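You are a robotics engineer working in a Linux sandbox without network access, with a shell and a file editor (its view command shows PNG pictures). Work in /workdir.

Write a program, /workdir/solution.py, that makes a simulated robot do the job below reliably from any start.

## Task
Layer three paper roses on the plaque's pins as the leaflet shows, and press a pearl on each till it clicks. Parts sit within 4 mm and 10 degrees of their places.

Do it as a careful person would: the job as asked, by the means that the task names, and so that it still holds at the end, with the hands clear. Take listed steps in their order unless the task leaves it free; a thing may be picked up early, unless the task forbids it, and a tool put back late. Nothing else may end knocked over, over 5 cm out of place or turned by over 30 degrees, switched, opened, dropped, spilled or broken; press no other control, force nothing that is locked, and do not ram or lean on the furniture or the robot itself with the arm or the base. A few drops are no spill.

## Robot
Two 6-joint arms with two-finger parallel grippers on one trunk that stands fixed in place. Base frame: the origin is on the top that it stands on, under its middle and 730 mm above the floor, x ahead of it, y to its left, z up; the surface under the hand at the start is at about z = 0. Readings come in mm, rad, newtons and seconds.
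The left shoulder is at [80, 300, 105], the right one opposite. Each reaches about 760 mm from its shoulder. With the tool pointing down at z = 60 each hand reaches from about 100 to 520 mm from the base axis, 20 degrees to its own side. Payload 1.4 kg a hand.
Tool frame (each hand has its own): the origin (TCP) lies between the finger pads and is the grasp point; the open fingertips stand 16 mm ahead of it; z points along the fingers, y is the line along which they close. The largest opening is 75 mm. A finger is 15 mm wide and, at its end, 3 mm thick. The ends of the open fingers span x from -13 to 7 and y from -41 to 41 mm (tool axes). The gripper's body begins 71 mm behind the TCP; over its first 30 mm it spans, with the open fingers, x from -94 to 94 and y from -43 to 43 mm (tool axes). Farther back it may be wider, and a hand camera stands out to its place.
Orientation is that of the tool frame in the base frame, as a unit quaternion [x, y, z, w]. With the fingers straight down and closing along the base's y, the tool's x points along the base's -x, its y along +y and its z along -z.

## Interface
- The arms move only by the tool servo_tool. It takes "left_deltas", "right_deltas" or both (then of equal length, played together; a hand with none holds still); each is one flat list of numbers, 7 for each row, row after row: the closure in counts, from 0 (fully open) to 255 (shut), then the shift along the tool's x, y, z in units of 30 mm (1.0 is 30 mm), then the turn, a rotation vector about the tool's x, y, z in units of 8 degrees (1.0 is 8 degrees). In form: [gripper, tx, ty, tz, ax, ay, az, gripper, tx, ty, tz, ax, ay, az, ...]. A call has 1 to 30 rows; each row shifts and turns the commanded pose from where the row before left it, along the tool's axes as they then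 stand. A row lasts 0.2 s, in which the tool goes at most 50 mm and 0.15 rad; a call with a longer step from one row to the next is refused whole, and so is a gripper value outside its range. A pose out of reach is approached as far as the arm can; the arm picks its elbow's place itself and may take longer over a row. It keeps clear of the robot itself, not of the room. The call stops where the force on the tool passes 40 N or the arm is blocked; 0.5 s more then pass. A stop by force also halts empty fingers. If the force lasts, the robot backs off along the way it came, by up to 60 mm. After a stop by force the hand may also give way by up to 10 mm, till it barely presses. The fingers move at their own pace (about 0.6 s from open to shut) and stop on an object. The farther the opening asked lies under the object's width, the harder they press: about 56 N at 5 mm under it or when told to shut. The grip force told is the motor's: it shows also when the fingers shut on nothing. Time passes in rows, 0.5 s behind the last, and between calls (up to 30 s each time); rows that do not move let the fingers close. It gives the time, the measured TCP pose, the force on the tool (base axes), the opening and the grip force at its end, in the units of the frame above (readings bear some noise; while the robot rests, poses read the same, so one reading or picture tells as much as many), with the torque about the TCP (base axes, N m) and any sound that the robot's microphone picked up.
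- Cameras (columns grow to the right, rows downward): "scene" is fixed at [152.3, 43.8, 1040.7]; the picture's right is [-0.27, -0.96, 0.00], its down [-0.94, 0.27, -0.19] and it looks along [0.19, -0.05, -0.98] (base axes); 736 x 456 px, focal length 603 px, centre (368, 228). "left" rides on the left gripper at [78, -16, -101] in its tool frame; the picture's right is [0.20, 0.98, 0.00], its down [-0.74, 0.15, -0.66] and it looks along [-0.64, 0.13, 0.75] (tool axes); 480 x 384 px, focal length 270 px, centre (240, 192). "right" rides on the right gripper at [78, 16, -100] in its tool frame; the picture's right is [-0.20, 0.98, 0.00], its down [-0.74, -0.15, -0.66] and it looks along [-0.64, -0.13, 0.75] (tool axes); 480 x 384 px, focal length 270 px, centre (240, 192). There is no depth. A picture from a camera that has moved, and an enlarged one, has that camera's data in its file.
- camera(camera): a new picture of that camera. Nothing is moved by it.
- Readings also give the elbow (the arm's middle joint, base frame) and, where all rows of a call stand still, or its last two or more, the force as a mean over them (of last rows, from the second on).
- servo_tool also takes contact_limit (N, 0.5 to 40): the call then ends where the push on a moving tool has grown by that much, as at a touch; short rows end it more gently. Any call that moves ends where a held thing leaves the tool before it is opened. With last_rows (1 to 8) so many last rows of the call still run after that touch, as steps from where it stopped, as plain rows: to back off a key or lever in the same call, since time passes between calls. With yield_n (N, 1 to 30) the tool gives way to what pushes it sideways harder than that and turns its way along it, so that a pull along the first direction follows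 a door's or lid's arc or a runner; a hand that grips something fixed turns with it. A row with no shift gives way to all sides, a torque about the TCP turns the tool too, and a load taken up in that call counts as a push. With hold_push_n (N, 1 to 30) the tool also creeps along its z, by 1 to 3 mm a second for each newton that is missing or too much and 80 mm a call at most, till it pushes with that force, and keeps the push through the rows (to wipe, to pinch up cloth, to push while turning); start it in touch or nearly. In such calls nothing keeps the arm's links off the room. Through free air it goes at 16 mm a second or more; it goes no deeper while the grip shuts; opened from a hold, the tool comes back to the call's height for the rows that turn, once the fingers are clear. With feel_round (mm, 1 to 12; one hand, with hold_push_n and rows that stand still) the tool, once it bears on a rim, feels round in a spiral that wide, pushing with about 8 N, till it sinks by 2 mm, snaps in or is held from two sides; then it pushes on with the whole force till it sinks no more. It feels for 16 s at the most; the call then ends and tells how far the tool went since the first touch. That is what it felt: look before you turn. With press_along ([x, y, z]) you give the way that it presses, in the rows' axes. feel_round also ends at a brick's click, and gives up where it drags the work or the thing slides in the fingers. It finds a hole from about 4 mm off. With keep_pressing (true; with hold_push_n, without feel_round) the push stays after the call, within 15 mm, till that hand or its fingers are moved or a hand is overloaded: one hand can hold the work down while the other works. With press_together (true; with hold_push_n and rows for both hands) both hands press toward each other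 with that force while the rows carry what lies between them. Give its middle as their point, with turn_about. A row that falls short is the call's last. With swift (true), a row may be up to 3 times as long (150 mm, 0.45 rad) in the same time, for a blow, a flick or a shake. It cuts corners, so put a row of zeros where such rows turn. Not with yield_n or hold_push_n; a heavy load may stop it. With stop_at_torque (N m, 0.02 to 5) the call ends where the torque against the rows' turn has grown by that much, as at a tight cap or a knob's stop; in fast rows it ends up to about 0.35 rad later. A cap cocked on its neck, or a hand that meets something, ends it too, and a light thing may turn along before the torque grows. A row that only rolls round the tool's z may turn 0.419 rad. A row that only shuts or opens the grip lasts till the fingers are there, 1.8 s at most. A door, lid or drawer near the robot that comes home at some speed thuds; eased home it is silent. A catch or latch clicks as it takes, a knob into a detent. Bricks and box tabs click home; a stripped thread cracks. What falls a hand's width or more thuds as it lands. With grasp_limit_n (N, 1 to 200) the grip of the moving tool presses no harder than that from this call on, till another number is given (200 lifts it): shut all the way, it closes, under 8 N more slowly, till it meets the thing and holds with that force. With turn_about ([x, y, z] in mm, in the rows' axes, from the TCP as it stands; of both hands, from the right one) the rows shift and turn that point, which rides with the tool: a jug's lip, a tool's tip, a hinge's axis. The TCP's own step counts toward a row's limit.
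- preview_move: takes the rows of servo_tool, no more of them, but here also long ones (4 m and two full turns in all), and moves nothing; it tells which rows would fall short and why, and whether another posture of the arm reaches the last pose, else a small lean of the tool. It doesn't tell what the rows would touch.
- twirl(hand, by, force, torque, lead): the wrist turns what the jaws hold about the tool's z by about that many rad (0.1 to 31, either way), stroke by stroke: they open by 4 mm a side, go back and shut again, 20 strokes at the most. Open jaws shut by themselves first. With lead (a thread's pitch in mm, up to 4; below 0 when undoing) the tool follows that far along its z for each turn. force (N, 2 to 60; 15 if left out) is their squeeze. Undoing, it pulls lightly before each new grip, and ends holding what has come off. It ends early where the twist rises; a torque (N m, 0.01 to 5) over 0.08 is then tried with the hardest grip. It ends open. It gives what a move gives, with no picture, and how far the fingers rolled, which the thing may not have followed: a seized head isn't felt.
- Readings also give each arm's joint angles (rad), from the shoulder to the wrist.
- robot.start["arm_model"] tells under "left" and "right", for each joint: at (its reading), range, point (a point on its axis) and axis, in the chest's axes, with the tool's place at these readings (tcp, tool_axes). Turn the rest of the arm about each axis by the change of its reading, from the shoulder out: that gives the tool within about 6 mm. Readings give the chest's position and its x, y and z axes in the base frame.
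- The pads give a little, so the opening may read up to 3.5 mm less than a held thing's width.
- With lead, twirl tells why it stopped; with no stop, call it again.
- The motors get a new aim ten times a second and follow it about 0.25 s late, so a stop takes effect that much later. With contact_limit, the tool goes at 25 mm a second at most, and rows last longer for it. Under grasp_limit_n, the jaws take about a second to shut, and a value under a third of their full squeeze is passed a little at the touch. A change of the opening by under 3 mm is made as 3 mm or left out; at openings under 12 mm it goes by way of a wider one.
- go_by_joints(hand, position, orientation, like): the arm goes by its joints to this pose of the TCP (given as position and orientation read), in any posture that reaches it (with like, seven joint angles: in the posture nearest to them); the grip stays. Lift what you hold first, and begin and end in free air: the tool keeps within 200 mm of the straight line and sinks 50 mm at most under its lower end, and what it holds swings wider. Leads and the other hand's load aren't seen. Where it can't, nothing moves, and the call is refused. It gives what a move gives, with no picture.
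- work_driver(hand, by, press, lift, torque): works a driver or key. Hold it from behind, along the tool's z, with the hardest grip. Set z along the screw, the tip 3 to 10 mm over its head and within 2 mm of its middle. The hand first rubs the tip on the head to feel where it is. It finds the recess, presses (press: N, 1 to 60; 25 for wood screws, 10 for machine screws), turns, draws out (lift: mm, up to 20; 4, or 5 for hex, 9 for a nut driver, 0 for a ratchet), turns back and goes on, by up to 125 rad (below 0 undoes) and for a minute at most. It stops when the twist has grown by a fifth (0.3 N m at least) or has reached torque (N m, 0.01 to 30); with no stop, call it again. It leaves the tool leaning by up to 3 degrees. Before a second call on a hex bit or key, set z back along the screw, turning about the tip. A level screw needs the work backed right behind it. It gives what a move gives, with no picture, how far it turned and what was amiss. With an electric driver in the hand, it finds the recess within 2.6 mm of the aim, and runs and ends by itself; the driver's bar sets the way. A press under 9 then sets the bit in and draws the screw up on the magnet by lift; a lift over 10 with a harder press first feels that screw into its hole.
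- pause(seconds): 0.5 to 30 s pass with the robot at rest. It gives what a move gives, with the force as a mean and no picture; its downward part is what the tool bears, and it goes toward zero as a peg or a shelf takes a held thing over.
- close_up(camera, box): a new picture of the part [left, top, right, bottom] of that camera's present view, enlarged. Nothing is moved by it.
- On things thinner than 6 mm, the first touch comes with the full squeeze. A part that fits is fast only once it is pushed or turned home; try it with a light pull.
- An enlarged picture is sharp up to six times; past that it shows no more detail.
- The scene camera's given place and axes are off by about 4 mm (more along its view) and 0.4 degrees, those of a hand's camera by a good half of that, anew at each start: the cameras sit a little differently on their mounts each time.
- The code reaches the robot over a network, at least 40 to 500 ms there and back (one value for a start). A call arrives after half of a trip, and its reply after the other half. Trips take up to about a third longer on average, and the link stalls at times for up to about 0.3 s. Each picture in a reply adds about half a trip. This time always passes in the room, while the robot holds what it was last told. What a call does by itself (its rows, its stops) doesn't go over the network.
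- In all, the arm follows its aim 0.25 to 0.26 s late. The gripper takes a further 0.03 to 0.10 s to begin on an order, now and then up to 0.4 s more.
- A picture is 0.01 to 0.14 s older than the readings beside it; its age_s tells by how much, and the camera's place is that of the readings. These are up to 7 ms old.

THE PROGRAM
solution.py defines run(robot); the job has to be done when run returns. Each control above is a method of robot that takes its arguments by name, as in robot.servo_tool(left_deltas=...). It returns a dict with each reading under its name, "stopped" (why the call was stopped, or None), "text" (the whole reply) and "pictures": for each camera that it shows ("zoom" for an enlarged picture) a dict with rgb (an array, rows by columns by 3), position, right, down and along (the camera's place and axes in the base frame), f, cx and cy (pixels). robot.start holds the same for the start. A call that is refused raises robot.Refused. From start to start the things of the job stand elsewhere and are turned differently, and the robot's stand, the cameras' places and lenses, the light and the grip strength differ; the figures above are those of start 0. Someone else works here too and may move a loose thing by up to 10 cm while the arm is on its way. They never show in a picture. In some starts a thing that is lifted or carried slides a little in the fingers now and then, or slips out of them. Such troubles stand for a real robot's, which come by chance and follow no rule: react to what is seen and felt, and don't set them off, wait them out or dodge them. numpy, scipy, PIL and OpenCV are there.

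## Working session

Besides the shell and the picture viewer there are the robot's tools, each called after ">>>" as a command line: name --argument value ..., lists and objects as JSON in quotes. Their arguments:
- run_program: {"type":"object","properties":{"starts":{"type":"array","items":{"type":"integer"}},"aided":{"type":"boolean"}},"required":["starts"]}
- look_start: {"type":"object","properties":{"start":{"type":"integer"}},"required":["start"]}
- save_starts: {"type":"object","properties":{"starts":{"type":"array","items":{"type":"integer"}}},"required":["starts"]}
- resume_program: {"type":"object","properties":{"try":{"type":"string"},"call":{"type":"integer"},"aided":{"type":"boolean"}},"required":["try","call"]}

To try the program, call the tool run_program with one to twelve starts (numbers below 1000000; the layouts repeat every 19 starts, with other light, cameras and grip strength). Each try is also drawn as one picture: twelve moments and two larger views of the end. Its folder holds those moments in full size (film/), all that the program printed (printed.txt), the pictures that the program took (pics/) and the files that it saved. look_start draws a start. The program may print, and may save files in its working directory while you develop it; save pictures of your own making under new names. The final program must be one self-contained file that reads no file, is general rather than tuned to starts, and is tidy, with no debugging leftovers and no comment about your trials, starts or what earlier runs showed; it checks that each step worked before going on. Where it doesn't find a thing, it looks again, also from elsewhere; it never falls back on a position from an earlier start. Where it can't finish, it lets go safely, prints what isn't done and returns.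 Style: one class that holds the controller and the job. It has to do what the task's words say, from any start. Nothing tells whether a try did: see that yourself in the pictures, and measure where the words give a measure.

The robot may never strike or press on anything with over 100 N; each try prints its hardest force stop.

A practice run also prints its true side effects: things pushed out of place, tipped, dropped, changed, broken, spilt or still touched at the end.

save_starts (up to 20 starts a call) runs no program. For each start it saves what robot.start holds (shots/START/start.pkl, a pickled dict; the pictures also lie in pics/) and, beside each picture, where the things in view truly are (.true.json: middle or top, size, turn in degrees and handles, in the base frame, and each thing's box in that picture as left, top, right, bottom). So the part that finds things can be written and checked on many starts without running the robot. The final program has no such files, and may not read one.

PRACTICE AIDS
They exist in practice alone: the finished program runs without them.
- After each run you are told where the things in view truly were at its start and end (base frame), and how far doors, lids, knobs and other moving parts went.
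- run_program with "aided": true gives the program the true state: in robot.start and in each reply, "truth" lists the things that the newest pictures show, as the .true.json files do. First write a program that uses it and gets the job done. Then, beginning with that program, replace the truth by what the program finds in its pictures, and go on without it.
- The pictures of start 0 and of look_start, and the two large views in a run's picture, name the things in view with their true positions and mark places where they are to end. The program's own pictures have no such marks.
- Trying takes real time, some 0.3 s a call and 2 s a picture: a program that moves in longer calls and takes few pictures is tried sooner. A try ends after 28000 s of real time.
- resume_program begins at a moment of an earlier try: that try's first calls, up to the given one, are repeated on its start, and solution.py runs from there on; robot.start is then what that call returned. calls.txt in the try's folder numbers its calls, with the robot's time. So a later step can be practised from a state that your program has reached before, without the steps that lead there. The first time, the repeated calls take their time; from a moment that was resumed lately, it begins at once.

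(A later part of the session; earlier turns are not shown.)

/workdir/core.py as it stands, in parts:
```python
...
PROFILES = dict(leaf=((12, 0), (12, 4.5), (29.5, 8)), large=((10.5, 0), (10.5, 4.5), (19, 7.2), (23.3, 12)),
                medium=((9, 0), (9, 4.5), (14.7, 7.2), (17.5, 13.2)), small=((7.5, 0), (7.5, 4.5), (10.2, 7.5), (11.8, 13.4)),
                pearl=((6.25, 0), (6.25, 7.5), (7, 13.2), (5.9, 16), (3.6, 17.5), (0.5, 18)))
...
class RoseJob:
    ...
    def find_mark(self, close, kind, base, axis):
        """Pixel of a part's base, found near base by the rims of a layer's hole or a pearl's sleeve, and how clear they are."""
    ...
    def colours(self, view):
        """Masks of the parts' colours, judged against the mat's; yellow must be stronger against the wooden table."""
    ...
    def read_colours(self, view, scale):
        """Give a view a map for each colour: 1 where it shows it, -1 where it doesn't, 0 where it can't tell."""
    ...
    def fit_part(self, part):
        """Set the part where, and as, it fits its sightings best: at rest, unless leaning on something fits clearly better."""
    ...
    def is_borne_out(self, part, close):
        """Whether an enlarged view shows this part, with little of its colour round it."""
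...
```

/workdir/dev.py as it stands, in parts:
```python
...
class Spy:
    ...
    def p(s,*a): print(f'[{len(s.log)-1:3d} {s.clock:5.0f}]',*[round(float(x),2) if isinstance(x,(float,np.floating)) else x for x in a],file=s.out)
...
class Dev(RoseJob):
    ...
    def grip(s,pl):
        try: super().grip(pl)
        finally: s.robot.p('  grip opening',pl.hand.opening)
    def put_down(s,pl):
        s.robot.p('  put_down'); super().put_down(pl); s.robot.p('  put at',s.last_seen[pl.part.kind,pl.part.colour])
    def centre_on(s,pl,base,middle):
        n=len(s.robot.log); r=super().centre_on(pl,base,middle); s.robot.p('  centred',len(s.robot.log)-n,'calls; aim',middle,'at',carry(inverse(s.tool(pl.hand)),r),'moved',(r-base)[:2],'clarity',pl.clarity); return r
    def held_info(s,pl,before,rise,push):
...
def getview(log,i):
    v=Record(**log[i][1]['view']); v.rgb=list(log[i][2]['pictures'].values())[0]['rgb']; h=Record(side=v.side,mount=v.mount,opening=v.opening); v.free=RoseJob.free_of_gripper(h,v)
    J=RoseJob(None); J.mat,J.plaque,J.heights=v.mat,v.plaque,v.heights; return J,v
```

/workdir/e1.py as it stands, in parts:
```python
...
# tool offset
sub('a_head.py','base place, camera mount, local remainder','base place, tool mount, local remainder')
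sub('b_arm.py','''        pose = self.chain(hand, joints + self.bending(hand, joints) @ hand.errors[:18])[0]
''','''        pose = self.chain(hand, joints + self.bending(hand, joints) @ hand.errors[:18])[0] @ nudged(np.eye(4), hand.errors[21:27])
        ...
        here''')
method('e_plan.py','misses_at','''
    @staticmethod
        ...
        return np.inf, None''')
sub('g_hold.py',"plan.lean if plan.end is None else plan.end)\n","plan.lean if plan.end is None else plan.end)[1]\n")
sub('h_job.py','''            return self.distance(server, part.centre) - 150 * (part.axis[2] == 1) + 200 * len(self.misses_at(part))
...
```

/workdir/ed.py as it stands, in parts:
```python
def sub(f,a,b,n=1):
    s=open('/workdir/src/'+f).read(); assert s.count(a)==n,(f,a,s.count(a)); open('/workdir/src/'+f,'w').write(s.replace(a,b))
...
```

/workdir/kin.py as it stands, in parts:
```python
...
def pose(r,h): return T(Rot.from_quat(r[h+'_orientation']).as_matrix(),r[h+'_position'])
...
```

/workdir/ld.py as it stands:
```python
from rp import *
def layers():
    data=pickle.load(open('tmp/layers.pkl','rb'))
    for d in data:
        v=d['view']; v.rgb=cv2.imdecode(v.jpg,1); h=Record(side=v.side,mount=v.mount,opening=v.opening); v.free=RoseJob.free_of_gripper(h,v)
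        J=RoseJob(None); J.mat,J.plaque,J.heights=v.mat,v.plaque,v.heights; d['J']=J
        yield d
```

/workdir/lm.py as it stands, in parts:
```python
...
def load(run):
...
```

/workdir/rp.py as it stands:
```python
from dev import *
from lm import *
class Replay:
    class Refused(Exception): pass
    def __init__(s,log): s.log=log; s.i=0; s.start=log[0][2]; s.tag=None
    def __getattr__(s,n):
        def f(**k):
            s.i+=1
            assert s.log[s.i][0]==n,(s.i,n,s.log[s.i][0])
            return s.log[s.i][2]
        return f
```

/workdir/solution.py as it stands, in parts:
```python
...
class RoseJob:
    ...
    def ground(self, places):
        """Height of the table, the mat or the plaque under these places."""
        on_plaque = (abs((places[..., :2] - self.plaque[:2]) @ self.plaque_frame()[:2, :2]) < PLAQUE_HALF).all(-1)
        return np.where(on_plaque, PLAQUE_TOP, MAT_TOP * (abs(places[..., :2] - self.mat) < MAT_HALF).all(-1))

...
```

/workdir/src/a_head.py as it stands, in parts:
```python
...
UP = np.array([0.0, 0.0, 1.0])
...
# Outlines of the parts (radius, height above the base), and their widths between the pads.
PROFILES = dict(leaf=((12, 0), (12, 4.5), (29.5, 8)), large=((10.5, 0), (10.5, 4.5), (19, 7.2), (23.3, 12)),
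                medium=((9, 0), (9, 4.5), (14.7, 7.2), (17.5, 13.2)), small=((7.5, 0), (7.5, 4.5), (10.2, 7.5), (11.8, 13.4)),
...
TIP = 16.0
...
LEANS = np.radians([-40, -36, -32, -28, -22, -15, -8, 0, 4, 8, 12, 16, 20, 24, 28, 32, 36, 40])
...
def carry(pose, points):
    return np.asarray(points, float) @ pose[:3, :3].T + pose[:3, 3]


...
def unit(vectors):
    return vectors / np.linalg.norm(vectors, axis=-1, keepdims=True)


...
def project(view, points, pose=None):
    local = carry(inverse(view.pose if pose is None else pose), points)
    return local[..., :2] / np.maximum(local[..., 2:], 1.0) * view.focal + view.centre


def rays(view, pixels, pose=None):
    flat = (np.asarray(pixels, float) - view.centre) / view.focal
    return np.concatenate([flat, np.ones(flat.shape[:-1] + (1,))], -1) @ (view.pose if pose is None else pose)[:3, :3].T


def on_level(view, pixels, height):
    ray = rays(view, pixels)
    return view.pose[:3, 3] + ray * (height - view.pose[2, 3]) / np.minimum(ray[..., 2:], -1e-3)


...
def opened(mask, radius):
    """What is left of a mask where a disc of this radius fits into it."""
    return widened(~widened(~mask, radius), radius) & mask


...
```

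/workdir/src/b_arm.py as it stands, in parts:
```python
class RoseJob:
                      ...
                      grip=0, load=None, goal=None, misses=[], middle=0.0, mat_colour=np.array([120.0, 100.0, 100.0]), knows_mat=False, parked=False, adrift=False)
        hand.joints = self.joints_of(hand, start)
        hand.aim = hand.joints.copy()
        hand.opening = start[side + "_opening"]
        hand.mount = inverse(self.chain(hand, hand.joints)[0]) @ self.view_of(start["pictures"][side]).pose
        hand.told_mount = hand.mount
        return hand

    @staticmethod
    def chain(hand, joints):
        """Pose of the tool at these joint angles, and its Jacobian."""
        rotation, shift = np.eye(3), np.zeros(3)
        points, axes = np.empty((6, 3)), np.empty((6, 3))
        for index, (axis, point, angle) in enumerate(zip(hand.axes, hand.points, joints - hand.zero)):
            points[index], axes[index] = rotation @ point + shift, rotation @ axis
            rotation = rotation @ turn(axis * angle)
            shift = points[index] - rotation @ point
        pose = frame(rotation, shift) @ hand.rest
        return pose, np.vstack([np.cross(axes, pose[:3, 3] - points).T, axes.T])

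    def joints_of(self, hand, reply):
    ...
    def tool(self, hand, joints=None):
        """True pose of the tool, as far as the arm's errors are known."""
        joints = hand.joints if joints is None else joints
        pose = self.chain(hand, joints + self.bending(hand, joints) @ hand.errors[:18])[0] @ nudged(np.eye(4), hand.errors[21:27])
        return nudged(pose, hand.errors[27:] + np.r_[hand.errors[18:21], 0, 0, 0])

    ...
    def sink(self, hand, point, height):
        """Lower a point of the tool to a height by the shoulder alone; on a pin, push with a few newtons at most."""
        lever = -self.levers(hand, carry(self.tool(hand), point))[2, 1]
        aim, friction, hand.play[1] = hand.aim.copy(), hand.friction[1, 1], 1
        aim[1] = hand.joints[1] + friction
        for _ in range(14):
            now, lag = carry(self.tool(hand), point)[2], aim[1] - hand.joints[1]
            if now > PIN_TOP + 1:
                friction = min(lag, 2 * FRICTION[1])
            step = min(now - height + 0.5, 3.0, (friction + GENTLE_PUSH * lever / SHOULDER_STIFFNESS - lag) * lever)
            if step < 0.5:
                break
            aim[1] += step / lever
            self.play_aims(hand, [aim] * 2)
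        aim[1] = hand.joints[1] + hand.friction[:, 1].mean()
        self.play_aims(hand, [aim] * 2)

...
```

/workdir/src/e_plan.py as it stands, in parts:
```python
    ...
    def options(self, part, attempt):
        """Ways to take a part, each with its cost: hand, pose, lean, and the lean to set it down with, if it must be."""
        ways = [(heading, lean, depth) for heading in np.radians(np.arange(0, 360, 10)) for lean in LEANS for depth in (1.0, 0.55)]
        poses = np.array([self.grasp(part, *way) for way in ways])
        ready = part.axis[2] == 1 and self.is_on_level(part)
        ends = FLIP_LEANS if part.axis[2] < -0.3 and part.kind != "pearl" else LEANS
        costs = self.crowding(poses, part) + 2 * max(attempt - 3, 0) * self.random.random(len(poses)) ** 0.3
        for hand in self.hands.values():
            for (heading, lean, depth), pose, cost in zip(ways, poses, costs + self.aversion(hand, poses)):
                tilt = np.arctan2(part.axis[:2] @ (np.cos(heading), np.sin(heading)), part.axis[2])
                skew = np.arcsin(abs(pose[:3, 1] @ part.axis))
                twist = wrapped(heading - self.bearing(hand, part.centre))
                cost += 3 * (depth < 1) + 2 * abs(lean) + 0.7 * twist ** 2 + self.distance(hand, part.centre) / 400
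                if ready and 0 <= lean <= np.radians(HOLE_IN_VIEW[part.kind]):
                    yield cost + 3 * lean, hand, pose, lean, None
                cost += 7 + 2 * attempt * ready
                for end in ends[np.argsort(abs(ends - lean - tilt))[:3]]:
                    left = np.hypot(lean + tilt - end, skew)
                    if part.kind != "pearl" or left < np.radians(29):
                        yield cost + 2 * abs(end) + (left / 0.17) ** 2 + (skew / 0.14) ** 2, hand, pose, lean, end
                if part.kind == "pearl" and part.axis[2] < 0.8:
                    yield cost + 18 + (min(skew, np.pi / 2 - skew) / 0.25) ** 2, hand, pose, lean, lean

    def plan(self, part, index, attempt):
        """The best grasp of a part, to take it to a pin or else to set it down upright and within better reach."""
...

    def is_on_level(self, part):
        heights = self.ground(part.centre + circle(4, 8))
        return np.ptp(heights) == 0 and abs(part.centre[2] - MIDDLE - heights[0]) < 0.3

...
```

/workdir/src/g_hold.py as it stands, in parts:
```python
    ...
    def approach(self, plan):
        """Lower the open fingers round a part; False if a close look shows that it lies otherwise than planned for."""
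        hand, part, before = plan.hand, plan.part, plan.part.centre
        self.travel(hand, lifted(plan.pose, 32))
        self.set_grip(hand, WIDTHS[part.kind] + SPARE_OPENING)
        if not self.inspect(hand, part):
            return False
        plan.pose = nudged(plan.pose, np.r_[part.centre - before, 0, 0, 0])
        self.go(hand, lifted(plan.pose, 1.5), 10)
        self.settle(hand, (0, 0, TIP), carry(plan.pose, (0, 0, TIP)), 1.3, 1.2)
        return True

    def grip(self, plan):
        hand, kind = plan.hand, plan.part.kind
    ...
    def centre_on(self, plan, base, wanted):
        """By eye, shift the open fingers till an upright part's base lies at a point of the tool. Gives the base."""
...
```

```bash
cd /workdir && ls runs/022_start901 | head; cat > t77.py <<'E'
from rp import *
from scipy.optimize import least_squares
log=load('022_start901'); A=[];b=[]; tips=[]
views=[]
for i in (265,275,281,307,313,319,323):
    J,v=getview(log,i); J.read_colours(v,v.scale); views.append(v)
    g=v.rgb.astype(float); p=project(v,np.array([409.6,-100.8,20])).astype(int)
    dark=cv2.GaussianBlur(g[...,1],(0,0),2.5); w=45; sub=dark[p[1]-w:p[1]+w,p[0]-w:p[0]+w]; m=sub<(sub.min()+np.median(sub))/2
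    lb,_=ndimage.label(m); m=lb==lb.ravel()[sub.argmin()]; px=np.argwhere(m).mean(0)[::-1]+p-w
    d=unit(rays(v,px)); P=np.eye(3)-np.outer(d,d); A.append(P); b.append(P@v.pose[:3,3])
    mk=(J.colours(v)['green']).astype('u1'); c=max(cv2.findContours(mk,0,1)[0],key=len); hull=cv2.convexHull(c)[:,0]
    tips.append(hull)
x=np.linalg.lstsq(np.vstack(A),np.hstack(b),rcond=None)[0]; print('hole',x)
for z in (9,11,13,15,17):
    print(z,[ (np.linalg.norm(on_level(v,h,z)[:,:2]-x[:2],axis=1).max().round(1), (on_level(v,h,z)[:,:2].max(0)+on_level(v,h,z)[:,:2].min(0))/2-x[:2]) for v,h in list(zip(views,tips))[::2]])
E
python t77.py
```

```text
calls.txt
film
film.png
log.stream
out.txt
pics
printed.txt
solution.py
hole [ 409.71 -100.58   23.13]
9 [(np.float64(28.9), array([-0.01, -0.68])), (np.float64(28.9), array([-0.09, -0.62])), (np.float64(28.9), array([-0.04, -0.62])), (np.float64(29.1), array([-0.51,  0.03]))]
11 [(np.float64(28.4), array([-0.21, -0.49])), (np.float64(28.5), array([-0.29, -0.45])), (np.float64(28.4), array([-0.23, -0.45])), (np.float64(28.4), array([-0.35, -0.21]))]
13 [(np.float64(28.2), array([-0.41, -0.3 ])), (np.float64(28.3), array([-0.48, -0.29])), (np.float64(28.2), array([-0.43, -0.28])), (np.float64(28.1), array([-0.19, -0.46]))]
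15 [(np.float64(28.1), array([-0.61, -0.11])), (np.float64(28.2), array([-0.68, -0.13])), (np.float64(28.1), array([-0.63, -0.11])), (np.float64(27.8), array([-0.03, -0.7 ]))]
17 [(np.float64(28.1), array([-0.82,  0.08])), (np.float64(28.1), array([-0.87,  0.04])), (np.float64(28.0), array([-0.82,  0.06])), (np.float64(27.8), array([ 0.13, -0.95]))]
```

```bash
cd /workdir && cat > t78.py <<'E'
from rp import *
res=[]
for run in ('022_start6','022_start8','022_start10','022_start12','022_start13','022_start14','022_start16','022_start18','022_start25','022_start32'):
    log=load(run)
    for i,(n,k,r) in enumerate(log):
        if n=='close_up' and k['view']['why']=='inspect' and k['tag'][0]=='leaf':
            J,v=getview(log,i)
            if abs(v.point[2]-16)>.2: continue
            base=v.point-7*UP; px,cl=J.find_mark(v,'leaf',base,UP); base=on_level(v,px,9)
            mk=opened(J.colours(v)['green'],2).astype('u1'); cs=cv2.findContours(mk,0,1)[0]
            if not cs or cl<2: continue
            c=max(cs,key=len)[:,0]; row=[]
            to=unit((v.pose[:3,3]-base)[:2])
            for z in (15,17,19,21,23):
                cc,rr=cv2.minEnclosingCircle(on_level(v,c,z)[:,:2].astype('f4')); row+=[(np.array(cc)-base[:2])@to,rr]
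            res.append(row+[(base-v.point)[:2]@to])
res=np.array(res); print(len(res)); print(np.median(res,0)); print(res.std(0))
E
python t78.py
```

```text
33
[-4.05 30.33 -2.93 29.92 -1.74 29.51 -0.49 29.1   0.71 28.68  1.49]
[0.73 0.34 0.49 0.3  0.27 0.27 0.19 0.24 0.35 0.22 1.62]
```

```bash
cd /workdir && cat t57.py | head -40; cat > t79.py <<'E'
from rp import *
import core
def go(prof):
  core.PROFILES['leaf']=prof; res=[]; flip=[]
  for run in ('022_start6','022_start8','022_start10','022_start12','022_start13','022_start14','022_start901'):
    log=LOG[run]
    for i,(n,k,r) in log:
            J,v=getview(dict(log),i); J.read_colours(v,v.scale)
            p=Record(kind='leaf',colour='green',centre=v.point,axis=UP,sightings=[v]); J.fit_part(p); ok=J.is_borne_out(p,v)
            tilt=np.degrees(np.arccos(p.axis[2]))
            if tilt==0:
                base=p.centre-7*UP; px,cl=J.find_mark(v,'leaf',base,UP); b=on_level(v,px,base[2]); to=unit((v.pose[:3,3]-base)[:2])
                res.append([(base-b)[:2]@to,np.linalg.norm(base-b),p.quality[1],p.quality[2]])
            else: flip.append((round(tilt),round(float(p.quality[1]),2)))
  res=np.array(res); print(prof,len(res),res.mean(0),res.std(0),flip)
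LOG={}
for run in ('022_start6','022_start8','022_start10','022_start12','022_start13','022_start14','022_start901'):
    LOG[run]=[(i,e) for i,e in enumerate(load(run)) if e[0]=='close_up' and e[1]['view']['why']=='inspect' and e[1]['tag'][0]=='leaf'][:22]
for prof in (((12,0),(12,4.5),(29.5,8)),((12,0),(12,4.5),(28,12.5)),((12,0),(12,4.5),(23,7.5),(28,12.5)),((12,0),(12,4.5),(27.5,11.5))): go(prof)
E
python t79.py
```

```text
from ld import *
t=time.time()
for d in layers():
    if len(sys.argv)>1 and not d['state'].startswith(tuple(sys.argv[1:])): continue
    v=d['view']; J=d['J']; J.read_colours(v,v.scale)
    m=cv2.erode((v.maps[d['colour']]>0).astype('u1'),np.ones((3,3))); ys,xs=np.nonzero(m); k=np.hypot(*(np.c_[xs,ys]-project(v,d['centre'])).T)<WIDTHS[d['kind']]/2*v.scale*1.3
    c=on_level(v,(xs[k].mean(),ys[k].mean()),16); c=on_level(v,(xs[k].mean(),ys[k].mean()),J.ground(c)+7)
    p=Record(kind=d['kind'],colour=d['colour'],centre=c,axis=UP,sightings=[v]); J.fit_part(p); ok=J.is_borne_out(p,v)
    W=WIDTHS[p.kind]
    print(d['run'][9:],d['i'],d['state'],'|',desc(p),ok,'rel',np.round([(f[0]-p.score)/W for f in p.fits],1),'hub',J.hub_edges(p.kind,v,p.fits[-2][1][None],-UP[None]).round(2),'d',(p.centre-d['centre']).round(1))
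print(time.time()-t)
((12, 0), (12, 4.5), (29.5, 8)) 23 [-1.93  2.    0.93  0.  ] [0.94 0.9  0.01 0.  ] [(72, 0.04), (23, 0.94), (24, 0.94), (25, 0.91), (8, 0.94), (180, 0.82), (180, 0.82), (169, 0.85), (170, 0.86), (180, 0.82), (180, 0.82), (180, 0.82), (180, 0.82), (180, 0.82), (170, 0.83), (180, 0.82), (168, 0.85), (170, 0.85), (171, 0.86), (166, 0.87), (172, 0.85), (180, 0.82), (171, 0.84), (169, 0.85)]
((12, 0), (12, 4.5), (28, 12.5)) 24 [0.49 0.82 0.96 0.01] [0.53 0.31 0.01 0.01] [(73, 0.02), (17, 0.96), (162, 1.0), (28, 0.96), (180, 0.95), (180, 0.95), (180, 0.95), (180, 0.95), (180, 0.95), (180, 0.95), (180, 0.95), (180, 0.95), (180, 0.95), (180, 0.95), (180, 0.95), (180, 0.95), (180, 0.95), (180, 0.94), (180, 0.94), (180, 0.94), (178, 0.95), (180, 0.95), (180, 0.96)]
((12, 0), (12, 4.5), (23, 7.5), (28, 12.5)) 24 [0.49 0.82 0.96 0.  ] [0.53 0.31 0.01 0.  ] [(72, 0.03), (18, 0.96), (24, 0.96), (28, 0.97), (180, 0.95), (180, 0.95), (180, 0.95), (180, 0.95), (180, 0.95), (180, 0.95), (180, 0.95), (180, 0.95), (180, 0.95), (180, 0.94), (180, 0.95), (180, 0.95), (180, 0.95), (180, 0.95), (180, 0.95), (180, 0.94), (180, 0.94), (180, 0.94), (180, 0.95)]
((12, 0), (12, 4.5), (27.5, 11.5)) 24 [0.08 0.52 0.98 0.04] [0.37 0.24 0.01 0.01] [(72, 0.02), (25, 0.99), (24, 0.98), (26, 0.98), (180, 0.97), (180, 0.97), (180, 0.97), (180, 0.97), (180, 0.97), (180, 0.96), (180, 0.97), (180, 0.97), (180, 0.97), (180, 0.97), (180, 0.96), (180, 0.96), (180, 0.97), (180, 0.96), (180, 0.96), (180, 0.96), (180, 0.95), (180, 0.97), (180, 0.98)]
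```

```bash
cd /workdir && cat > e2.py <<'E'
from ed import *
sub('a_head.py','leaf=((12, 0), (12, 4.5), (29.5, 8))','leaf=((12, 0), (12, 4.5), (23, 7.5), (27.7, 11.8))')
sub('g_hold.py','''carry(plan.pose, (0, 0, TIP)), 1.3, 1.2)
''','''carry(plan.pose, (0, 0, TIP)), 1.3, 1.2)
        if self.lies_on_face(part):
            self.sink(hand, (-4, 0, TIP), self.ground(part.centre) - 3)
''')
sub('g_hold.py','''"""Lower the open fingers round a part; False if a close look shows that it lies otherwise than planned for."""''',
'''"""Lower the open fingers round a part, down to its rim; False if a close look shows that it lies otherwise."""''')
sub('e_plan.py','''FLIP_LEANS if part.axis[2] < -0.3 and part.kind != "pearl" else LEANS''','''FLIP_LEANS if self.lies_on_face(part) else LEANS''')
sub('e_plan.py','''    def is_on_level(self''','''    @staticmethod
    def lies_on_face(part):
        return part.axis[2] < -0.3 and part.kind != "pearl"

    def is_on_level(self''')
sub('b_arm.py','on a pin, push with a few newtons at most','where it touches, push with a few newtons at most')
E
python e2.py && sh build.sh && python - <<'E'
s=open('/workdir/dev.py').read()
s=s.replace("def centre_on(s,pl,base,middle):","def centre_on(s,pl,base,middle):").replace("'calls; aim',middle,","'calls; aim',np.array(middle),")
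s=s.replace("""        try: super().grip(pl)
        finally: s.robot.p('  grip opening',pl.hand.opening)""","""        super().grip(pl)
    def set_grip(s,h,o,rows=1,**k):
        a=s.tool(h); super().set_grip(h,o,rows,**k)
        if k: s.robot.p('  grip opening',h.opening,'tipz',carry(a,(0,0,TIP))[2],'moved',s.tool(h)[:3,3]-a[:3,3])""")
open('/workdir/dev.py','w').write(s)
E
cp devsol.py solution.py; python -c "import solution"; rm -f runs/017*/log.stream runs/018*/log.stream
```

```text
(no output)
```

>>> run_program --starts '[16,25,18,6,901,903,907,910]'

```text
start 16: the program ran to its end; ended at 1234 s after 898 calls; force stops 0; side effects: none; picture: runs/024_start16/film.png
truly, at the start (base frame, mm): green leaf layer middle [250.0, 364.0, 16.0], turned -56.0 degrees; green leaf layer middle [331.0, -331.0, 16.0], turned -57.0 degrees; green leaf layer middle [460.0, -127.0, 16.0], turned -8.0 degrees; large pink petal layer middle [495.0, -285.0, 16.0], turned -42.0 degrees; large yellow petal layer middle [449.0, 349.0, 16.0], turned 148.0 degrees; large teal petal layer middle [477.0, 209.0, 16.0], turned 96.0 degrees; medium pink petal layer middle [514.0, 91.0, 16.0], turned -146.0 degrees; medium yellow petal layer middle [158.0, -62.0, 7.0], turned 124.0 degrees; medium teal petal layer middle [315.0, 261.0, 16.0], turned 139.0 degrees; small pink petal layer middle [525.0, -22.0, 16.0], turned 166.0 degrees; small yellow petal layer middle [463.0, 144.0, 16.0], turned 8.0 degrees; small teal petal layer middle [342.0, -173.0, 16.0], turned 56.0 degrees; pearl cap middle [398.0, 198.0, 16.0], turned 6.0 degrees; pearl cap middle [522.0, -76.0, 16.0], turned 142.0 degrees; pearl cap middle [469.0, -223.0, 16.0], turned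 -145.0 degrees; wooden heart middle [499.0, -460.0, 9.0], turned -75.0 degrees
truly, at the end (base frame, mm): green leaf layer middle [342.0, 72.0, 30.0], turned -115.0 degrees; green leaf layer middle [353.0, -1.0, 30.0], turned -5.0 degrees; green leaf layer middle [341.0, -73.0, 30.0], turned 12.0 degrees; large pink petal layer middle [341.0, 72.0, 36.0], turned 12.0 degrees; large yellow petal layer middle [353.0, 0.0, 36.0], turned 106.0 degrees; large teal petal layer middle [341.0, -72.0, 36.0], turned 53.0 degrees; medium pink petal layer middle [341.0, 72.0, 41.0], turned -160.0 degrees; medium yellow petal layer middle [353.0, 0.0, 41.0], turned 101.0 degrees; medium teal petal layer middle [341.0, -72.0, 41.0], turned 97.0 degrees; small pink petal layer middle [341.0, 72.0, 47.0], turned 165.0 degrees; small yellow petal layer middle [354.0, 0.0, 47.0], turned -61.0 degrees; small teal petal layer middle [342.0, -73.0, 47.0], turned 74.0 degrees; pearl cap middle [342.0, 72.0, 55.0], turned 17.0 degrees; pearl cap middle [342.0, -72.0, 55.0], turned 17.0 degrees; pearl cap middle [354.0, 0.0, 55.0], turned -21.0 degrees; teal t-shirt middle [338.0, -500.0, 33.0], its own corners (two of the hem, then the upper outer ends) [[259.0, -447.0, 2.0], [434.0, -427.0, 5.0], [405.0, -495.0, 1.0], [316.0, -503.0, 1.0]], the middle of its top edge [402.0, -517.0, 2.0], 18% lying open
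The pink rose is done.
The yellow rose is done.
The teal rose is done.

start 25: the program ran to its end; ended at 1202 s after 857 calls; force stops 0; side effects: none; picture: runs/024_start25/film.png
truly, at the start (base frame, mm): green leaf layer middle [177.0, 464.0, 16.0], turned 110.0 degrees; green leaf layer middle [180.0, -213.0, 16.0], turned 51.0 degrees; green leaf layer middle [408.0, -89.0, 16.0], turned -46.0 degrees; large pink petal layer middle [338.0, -258.0, 16.0], turned -139.0 degrees; large yellow petal layer middle [266.0, 470.0, 16.0], turned 14.0 degrees; large teal petal layer middle [414.0, 120.0, 16.0], turned 113.0 degrees; medium pink petal layer middle [256.0, 315.0, 16.0], turned 133.0 degrees; medium yellow petal layer middle [420.0, -177.0, 16.0], turned 67.0 degrees; medium teal petal layer middle [354.0, 380.0, 16.0], turned -128.0 degrees; small pink petal layer middle [423.0, 184.0, 16.0], turned -111.0 degrees; small yellow petal layer middle [330.0, 227.0, 16.0], turned 4.0 degrees; small teal petal layer middle [289.0, -131.0, 16.0], turned 167.0 degrees; pearl cap middle [414.0, -5.0, 16.0], turned 140.0 degrees; pearl cap middle [331.0, -61.0, 16.0], turned 139.0 degrees; pearl cap middle [426.0, 277.0, 16.0], turned 73.0 degrees; wooden heart middle [399.0, -360.0, 9.0], turned -75.0 degrees
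truly, at the end (base frame, mm): green leaf layer middle [241.0, 173.0, 30.0], turned -7.0 degrees; green leaf layer middle [242.0, 28.0, 30.0], turned 120.0 degrees; green leaf layer middle [254.0, 100.0, 30.0], turned -13.0 degrees; large pink petal layer middle [241.0, 172.0, 36.0], turned -80.0 degrees; large yellow petal layer middle [254.0, 100.0, 36.0], turned -73.0 degrees; large teal petal layer middle [241.0, 29.0, 36.0], turned 124.0 degrees; medium pink petal layer middle [242.0, 173.0, 41.0], turned 64.0 degrees; medium yellow petal layer middle [253.0, 100.0, 41.0], turned 110.0 degrees; medium teal petal layer middle [242.0, 28.0, 41.0], turned 154.0 degrees; small pink petal layer middle [241.0, 172.0, 47.0], turned -71.0 degrees; small yellow petal layer middle [253.0, 100.0, 47.0], turned -25.0 degrees; small teal petal layer middle [241.0, 28.0, 47.0], turned -174.0 degrees; pearl cap middle [242.0, 28.0, 55.0], turned 134.0 degrees; pearl cap middle [254.0, 100.0, 55.0], turned -61.0 degrees; pearl cap middle [242.0, 172.0, 55.0], turned 171.0 degrees; teal t-shirt middle [238.0, -400.0, 33.0], its own corners (two of the hem, then the upper outer ends) [[159.0, -347.0, 2.0], [334.0, -327.0, 5.0], [305.0, -395.0, 1.0], [216.0, -403.0, 1.0]], the middle of its top edge [302.0, -417.0, 2.0], 18% lying open
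The pink rose is done.
The yellow rose is done.
The teal rose is done.

start 18: the program ran to its end; ended at 1510 s after 958 calls; force stops 0; side effects: none; picture: runs/024_start18/film.png
truly, at the start (base frame, mm): green leaf layer middle [441.0, 389.0, 12.0], turned -169.0 degrees; green leaf layer middle [201.0, -94.0, 8.0], turned -69.0 degrees; green leaf layer middle [476.0, -133.0, 16.0], turned 80.0 degrees; large pink petal layer middle [446.0, -262.0, 16.0], turned 86.0 degrees; large yellow petal layer middle [212.0, 330.0, 12.0], turned -108.0 degrees; large teal petal layer middle [496.0, 223.0, 16.0], turned -36.0 degrees; medium pink petal layer middle [374.0, 228.0, 16.0], turned 109.0 degrees; medium yellow petal layer middle [210.0, 70.0, 9.0], turned 69.0 degrees; medium teal petal layer middle [234.0, 159.0, 16.0], turned 43.0 degrees; small pink petal layer middle [526.0, 159.0, 16.0], turned -178.0 degrees; small yellow petal layer middle [482.0, 119.0, 16.0], turned -49.0 degrees; pearl cap middle [503.0, 12.0, 16.0], turned 104.0 degrees; pearl cap middle [425.0, 145.0, 16.0], turned 78.0 degrees; pearl cap middle [555.0, -20.0, 9.0], turned -5.0 degrees; wooden heart middle [499.0, -460.0, 9.0], turned -75.0 degrees; teal t-shirt middle [338.0, -500.0, 33.0], its own corners (two of the hem, then the upper outer ends) [[259.0, -447.0, 2.0], [434.0, -427.0, 5.0], [405.0, -495.0, 1.0], [316.0, -503.0, 1.0]], the middle of its top edge [402.0, -517.0, 2.0], 18% lying open
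truly, at the end (base frame, mm): green leaf layer middle [342.0, -71.0, 30.0], turned 55.0 degrees; green leaf layer middle [341.0, 72.0, 30.0], turned -94.0 degrees; green leaf layer middle [353.0, 0.0, 30.0], turned 105.0 degrees; large pink petal layer middle [341.0, 72.0, 36.0], turned 130.0 degrees; large yellow petal layer middle [353.0, 0.0, 36.0], turned -76.0 degrees; large teal petal layer middle [342.0, -72.0, 36.0], turned -78.0 degrees; medium pink petal layer middle [342.0, 73.0, 41.0], turned 82.0 degrees; medium yellow petal layer middle [354.0, 0.0, 41.0], turned 113.0 degrees; medium teal petal layer middle [341.0, -72.0, 41.0], turned -108.0 degrees; small pink petal layer middle [342.0, 72.0, 47.0], turned 43.0 degrees; small yellow petal layer middle [354.0, 1.0, 47.0], turned 26.0 degrees; small teal petal layer middle [341.0, -72.0, 47.0], turned 37.0 degrees; pearl cap middle [342.0, -72.0, 55.0], turned -128.0 degrees; pearl cap middle [342.0, 72.0, 55.0], turned 154.0 degrees; pearl cap middle [354.0, 0.0, 55.0], turned 34.0 degrees; teal t-shirt middle [338.0, -500.0, 33.0], its own corners (two of the hem, then the upper outer ends) [[259.0, -447.0, 2.0], [434.0, -427.0, 5.0], [405.0, -495.0, 1.0], [316.0, -503.0, 1.0]], the middle of its top edge [402.0, -517.0, 2.0], 18% lying open
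The pink rose is done.
The yellow rose is done.
The teal rose is done.

start 6: the program ran to its end; ended at 2369 s after 1196 calls; force stops 0; side effects: none; picture: runs/024_start6/film.png
truly, at the start (base frame, mm): green leaf layer middle [180.0, -213.0, 16.0], turned 51.0 degrees; green leaf layer middle [408.0, -89.0, 16.0], turned -46.0 degrees; large pink petal layer middle [338.0, -258.0, 16.0], turned -139.0 degrees; large yellow petal layer middle [266.0, 470.0, 16.0], turned 14.0 degrees; large teal petal layer middle [414.0, 120.0, 16.0], turned 113.0 degrees; medium pink petal layer middle [256.0, 315.0, 16.0], turned 133.0 degrees; medium yellow petal layer middle [420.0, -177.0, 16.0], turned 67.0 degrees; medium teal petal layer middle [354.0, 380.0, 16.0], turned -128.0 degrees; small pink petal layer middle [423.0, 184.0, 16.0], turned -111.0 degrees; small yellow petal layer middle [330.0, 227.0, 16.0], turned 4.0 degrees; small teal petal layer middle [289.0, -131.0, 16.0], turned 167.0 degrees; pearl cap middle [414.0, -5.0, 16.0], turned 140.0 degrees; pearl cap middle [331.0, -61.0, 16.0], turned 139.0 degrees; pearl cap middle [426.0, 277.0, 16.0], turned 73.0 degrees; wooden heart middle [399.0, -360.0, 9.0], turned -75.0 degrees; teal t-shirt middle [238.0, -400.0, 33.0], its own corners (two of the hem, then the upper outer ends) [[159.0, -347.0, 2.0], [334.0, -327.0, 5.0], [305.0, -395.0, 1.0], [216.0, -403.0, 1.0]], the middle of its top edge [302.0, -417.0, 2.0], 18% lying open
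truly, at the end (base frame, mm): green leaf layer middle [210.0, 209.0, 30.0], turned 68.0 degrees; green leaf layer middle [254.0, 100.0, 30.0], turned -14.0 degrees; large pink petal layer middle [242.0, 172.0, 30.0], turned -96.0 degrees; large yellow petal layer middle [253.0, 100.0, 36.0], turned -74.0 degrees; medium pink petal layer middle [256.0, 315.0, 16.0], turned 133.0 degrees; medium yellow petal layer middle [254.0, 100.0, 41.0], turned 110.0 degrees; small pink petal layer middle [422.0, 182.0, 18.0], turned -107.0 degrees; pearl cap middle [157.0, -66.0, 18.0], turned -106.0 degrees; pearl cap middle [353.0, 135.0, 18.0], turned -15.0 degrees; teal t-shirt middle [238.0, -400.0, 33.0], its own corners (two of the hem, then the upper outer ends) [[159.0, -347.0, 2.0], [334.0, -327.0, 5.0], [305.0, -395.0, 1.0], [216.0, -403.0, 1.0]], the middle of its top edge [302.0, -417.0, 2.0], 18% lying open; wooden heart middle [399.0, -360.0, 9.0], turned -75.0 degrees; wall plaque middle [230.0, 100.0, 31.0], turned -90.0 degrees; brown project board middle [280.0, 100.0, 5.0], turned -90.0 degrees
Giving up the large petal layer of the pink rose: it is nowhere to be seen.
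Giving up the pearl of the teal rose: it can't be taken.
Not done on the pink rose: large petal layer, medium petal layer, small petal layer, pearl.
The yellow rose is done.
Not done on the teal rose: pearl.

start 901: the program ran to its end; ended at 1516 s after 822 calls; force stops 0; side effects: none; picture: runs/024_start901/film.png
truly, at the start (base frame, mm): green leaf layer middle [282.0, -221.0, 16.0], turned 89.0 degrees; green leaf layer middle [455.0, -90.0, 16.0], turned 164.0 degrees; large pink petal layer middle [495.0, -229.0, 16.0], turned 82.0 degrees; large yellow petal layer middle [257.0, 281.0, 16.0], turned 124.0 degrees; large teal petal layer middle [420.0, 329.0, 16.0], turned 7.0 degrees; medium pink petal layer middle [525.0, 320.0, 16.0], turned -61.0 degrees; medium yellow petal layer middle [347.0, -258.0, 16.0], turned -169.0 degrees; medium teal petal layer middle [326.0, 490.0, 9.0], turned -104.0 degrees; small pink petal layer middle [526.0, -116.0, 16.0], turned -141.0 degrees; small yellow petal layer middle [420.0, 168.0, 16.0], turned 80.0 degrees; small teal petal layer middle [470.0, 106.0, 16.0], turned 103.0 degrees; pearl cap middle [459.0, 225.0, 16.0], turned -40.0 degrees; pearl cap middle [526.0, 247.0, 16.0], turned -29.0 degrees; pearl cap middle [431.0, 25.0, 16.0], turned 92.0 degrees; teal t-shirt middle [338.0, -400.0, 33.0], its own corners (two of the hem, then the upper outer ends) [[259.0, -347.0, 2.0], [434.0, -327.0, 5.0], [405.0, -395.0, 1.0], [316.0, -403.0, 1.0]], the middle of its top edge [402.0, -417.0, 2.0], 18% lying open; wooden heart middle [499.0, -360.0, 9.0], turned -75.0 degrees
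truly, at the end (base frame, mm): green leaf layer middle [339.0, 173.0, 30.0], turned 27.0 degrees; green leaf layer middle [341.0, 29.0, 30.0], turned 118.0 degrees; green leaf layer middle [352.0, 101.0, 30.0], turned -172.0 degrees; large pink petal layer middle [339.0, 173.0, 36.0], turned 158.0 degrees; large yellow petal layer middle [352.0, 101.0, 36.0], turned -163.0 degrees; large teal petal layer middle [342.0, 29.0, 36.0], turned 152.0 degrees; medium pink petal layer middle [339.0, 173.0, 41.0], turned -119.0 degrees; medium yellow petal layer middle [352.0, 101.0, 41.0], turned 107.0 degrees; medium teal petal layer middle [341.0, 29.0, 41.0], turned 122.0 degrees; small pink petal layer middle [339.0, 173.0, 47.0], turned -79.0 degrees; small yellow petal layer middle [352.0, 101.0, 47.0], turned 66.0 degrees; small teal petal layer middle [341.0, 29.0, 47.0], turned 11.0 degrees; pearl cap middle [457.0, 222.0, 16.0], turned -124.0 degrees; pearl cap middle [428.0, 25.0, 16.0], turned 175.0 degrees; wall plaque middle [328.0, 101.0, 31.0], turned -89.0 degrees; brown project board middle [380.0, 100.0, 5.0], turned -90.0 degrees

start 903: the program ran to its end; ended at 2101 s after 1500 calls; force stops 0; side effects: rose medium is still touched; picture: runs/024_start903/film.png
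truly, at the start (base frame, mm): green leaf layer middle [414.0, 242.0, 16.0], turned 48.0 degrees; green leaf layer middle [373.0, -440.0, 16.0], turned 33.0 degrees; green leaf layer middle [393.0, -268.0, 16.0], turned -58.0 degrees; large pink petal layer middle [470.0, -374.0, 16.0], turned 141.0 degrees; large yellow petal layer middle [185.0, 193.0, 7.0], turned 39.0 degrees; large teal petal layer middle [530.0, 80.0, 16.0], turned -177.0 degrees; medium pink petal layer middle [447.0, 74.0, 16.0], turned -13.0 degrees; medium yellow petal layer middle [232.0, -257.0, 16.0], turned -56.0 degrees; medium teal petal layer middle [531.0, 144.0, 16.0], turned -21.0 degrees; small pink petal layer middle [427.0, -103.0, 16.0], turned -68.0 degrees; small yellow petal layer middle [477.0, -58.0, 16.0], turned 162.0 degrees; small teal petal layer middle [505.0, -217.0, 16.0], turned 64.0 degrees; pearl cap middle [559.0, -283.0, 9.0], turned -28.0 degrees; pearl cap middle [530.0, -179.0, 16.0], turned 137.0 degrees; pearl cap middle [488.0, 129.0, 16.0], turned 1.0 degrees; brown project board middle [380.0, -100.0, 5.0], turned -90.0 degrees
truly, at the end (base frame, mm): green leaf layer middle [344.0, -163.0, 30.0], turned -25.0 degrees; green leaf layer middle [356.0, -91.0, 30.0], turned 88.0 degrees; green leaf layer middle [342.0, -19.0, 30.0], turned -154.0 degrees; large pink petal layer middle [342.0, -19.0, 36.0], turned -166.0 degrees; large yellow petal layer middle [355.0, -90.0, 36.0], turned -22.0 degrees; large teal petal layer middle [344.0, -163.0, 36.0], turned 173.0 degrees; medium pink petal layer middle [342.0, 127.0, 16.0], turned 39.0 degrees; medium yellow petal layer middle [326.0, -335.0, 36.0], turned -97.0 degrees; medium teal petal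 layer middle [531.0, 144.0, 16.0], turned -21.0 degrees; small pink petal layer middle [448.0, -138.0, 16.0], turned 180.0 degrees; small yellow petal layer middle [477.0, -58.0, 16.0], turned 162.0 degrees; small teal petal layer middle [443.0, -262.0, 16.0], turned -108.0 degrees; pearl cap middle [559.0, -283.0, 9.0], turned -28.0 degrees; pearl cap middle [528.0, -181.0, 16.0], turned -139.0 degrees; pearl cap middle [489.0, 126.0, 16.0], turned -83.0 degrees; brown project board middle [380.0, -100.0, 5.0], turned -90.0 degrees
Giving up the medium petal layer of the pink rose: it is nowhere to be seen.

start 907: the program ran to its end; ended at 1699 s after 1002 calls; force stops 0; side effects: none; picture: runs/024_start907/film.png
truly, at the start (base frame, mm): green leaf layer middle [475.0, 285.0, 16.0], turned 126.0 degrees; green leaf layer middle [267.0, -322.0, 16.0], turned 94.0 degrees; green leaf layer middle [455.0, -190.0, 16.0], turned 164.0 degrees; large pink petal layer middle [343.0, -278.0, 16.0], turned 102.0 degrees; large yellow petal layer middle [184.0, 257.0, 7.0], turned 113.0 degrees; large teal petal layer middle [477.0, 174.0, 16.0], turned 2.0 degrees; medium yellow petal layer middle [269.0, -215.0, 16.0], turned -74.0 degrees; medium teal petal layer middle [256.0, 269.0, 16.0], turned -113.0 degrees; small pink petal layer middle [502.0, -4.0, 16.0], turned 31.0 degrees; small yellow petal layer middle [526.0, -99.0, 16.0], turned 123.0 degrees; small teal petal layer middle [377.0, -220.0, 16.0], turned -142.0 degrees; pearl cap middle [551.0, 180.0, 7.0], turned -16.0 degrees; pearl cap middle [501.0, 123.0, 16.0], turned 88.0 degrees; pearl cap middle [519.0, -197.0, 16.0], turned 135.0 degrees; wooden heart middle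 [499.0, -460.0, 9.0], turned -75.0 degrees; teal t-shirt middle [338.0, -500.0, 33.0], its own corners (two of the hem, then the upper outer ends) [[259.0, -447.0, 2.0], [434.0, -427.0, 5.0], [405.0, -495.0, 1.0], [316.0, -503.0, 1.0]], the middle of its top edge [402.0, -517.0, 2.0], 18% lying open
truly, at the end (base frame, mm): green leaf layer middle [343.0, -72.0, 30.0], turned 49.0 degrees; green leaf layer middle [340.0, 71.0, 30.0], turned -153.0 degrees; green leaf layer middle [353.0, 0.0, 30.0], turned -161.0 degrees; large pink petal layer middle [340.0, 71.0, 36.0], turned 70.0 degrees; large yellow petal layer middle [354.0, 0.0, 36.0], turned 69.0 degrees; large teal petal layer middle [343.0, -72.0, 36.0], turned -31.0 degrees; medium pink petal layer middle [340.0, 72.0, 41.0], turned 62.0 degrees; medium yellow petal layer middle [353.0, 0.0, 41.0], turned -119.0 degrees; medium teal petal layer middle [343.0, -72.0, 41.0], turned 112.0 degrees; small pink petal layer middle [339.0, 72.0, 47.0], turned 34.0 degrees; small yellow petal layer middle [353.0, -1.0, 47.0], turned -102.0 degrees; small teal petal layer middle [342.0, -73.0, 47.0], turned -110.0 degrees; pearl cap middle [551.0, 180.0, 7.0], turned -16.0 degrees; pearl cap middle [499.0, 123.0, 16.0], turned 172.0 degrees; pearl cap middle [517.0, -199.0, 16.0], turned -142.0 degrees; wall plaque middle [330.0, -1.0, 31.0], turned -89.0 degrees
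truly, parts that move: window handle turns from 0 (shut) to 90 (open) degrees: 0 at the start, 0 to 0 on the way, 0 at the end

start 910: the program ran to its end; ended at 2053 s after 1346 calls; force stops 0; side effects: none; picture: runs/024_start910/film.png
truly, at the start (base frame, mm): green leaf layer middle [297.0, 240.0, 16.0], turned 175.0 degrees; green leaf layer middle [346.0, -318.0, 16.0], turned -167.0 degrees; green leaf layer middle [455.0, -240.0, 16.0], turned 164.0 degrees; large pink petal layer middle [462.0, -352.0, 16.0], turned 9.0 degrees; large yellow petal layer middle [373.0, 293.0, 16.0], turned -164.0 degrees; large teal petal layer middle [461.0, 122.0, 16.0], turned 131.0 degrees; medium pink petal layer middle [528.0, -14.0, 16.0], turned -94.0 degrees; medium yellow petal layer middle [210.0, -131.0, 11.0], turned -29.0 degrees; medium teal petal layer middle [202.0, 88.0, 7.0], turned 32.0 degrees; small pink petal layer middle [455.0, -88.0, 16.0], turned 164.0 degrees; small yellow petal layer middle [537.0, 61.0, 16.0], turned -167.0 degrees; small teal petal layer middle [360.0, -235.0, 16.0], turned -136.0 degrees; pearl cap middle [451.0, -45.0, 16.0], turned -40.0 degrees; pearl cap middle [553.0, -194.0, 7.0], turned 13.0 degrees; pearl cap middle [523.0, -68.0, 16.0], turned -65.0 degrees; wooden heart middle [499.0, -510.0, 9.0], turned -75.0 degrees
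truly, at the end (base frame, mm): green leaf layer middle [342.0, 22.0, 30.0], turned 61.0 degrees; green leaf layer middle [354.0, -51.0, 30.0], turned 7.0 degrees; green leaf layer middle [343.0, -123.0, 30.0], turned -163.0 degrees; large pink petal layer middle [342.0, 21.0, 36.0], turned 68.0 degrees; large yellow petal layer middle [355.0, -51.0, 36.0], turned 82.0 degrees; large teal petal layer middle [342.0, -123.0, 36.0], turned 66.0 degrees; medium pink petal layer middle [342.0, 21.0, 41.0], turned -167.0 degrees; medium yellow petal layer middle [354.0, -51.0, 41.0], turned 14.0 degrees; medium teal petal layer middle [342.0, -122.0, 41.0], turned 97.0 degrees; small pink petal layer middle [342.0, 22.0, 47.0], turned -92.0 degrees; small yellow petal layer middle [354.0, -51.0, 47.0], turned -173.0 degrees; small teal petal layer middle [342.0, -123.0, 47.0], turned -81.0 degrees; pearl cap middle [451.0, -48.0, 16.0], turned -121.0 degrees; pearl cap middle [553.0, -194.0, 7.0], turned 13.0 degrees; pearl cap middle [521.0, -69.0, 16.0], turned -149.0 degrees; wall plaque middle [331.0, -50.0, 31.0], turned -90.0 degrees
```

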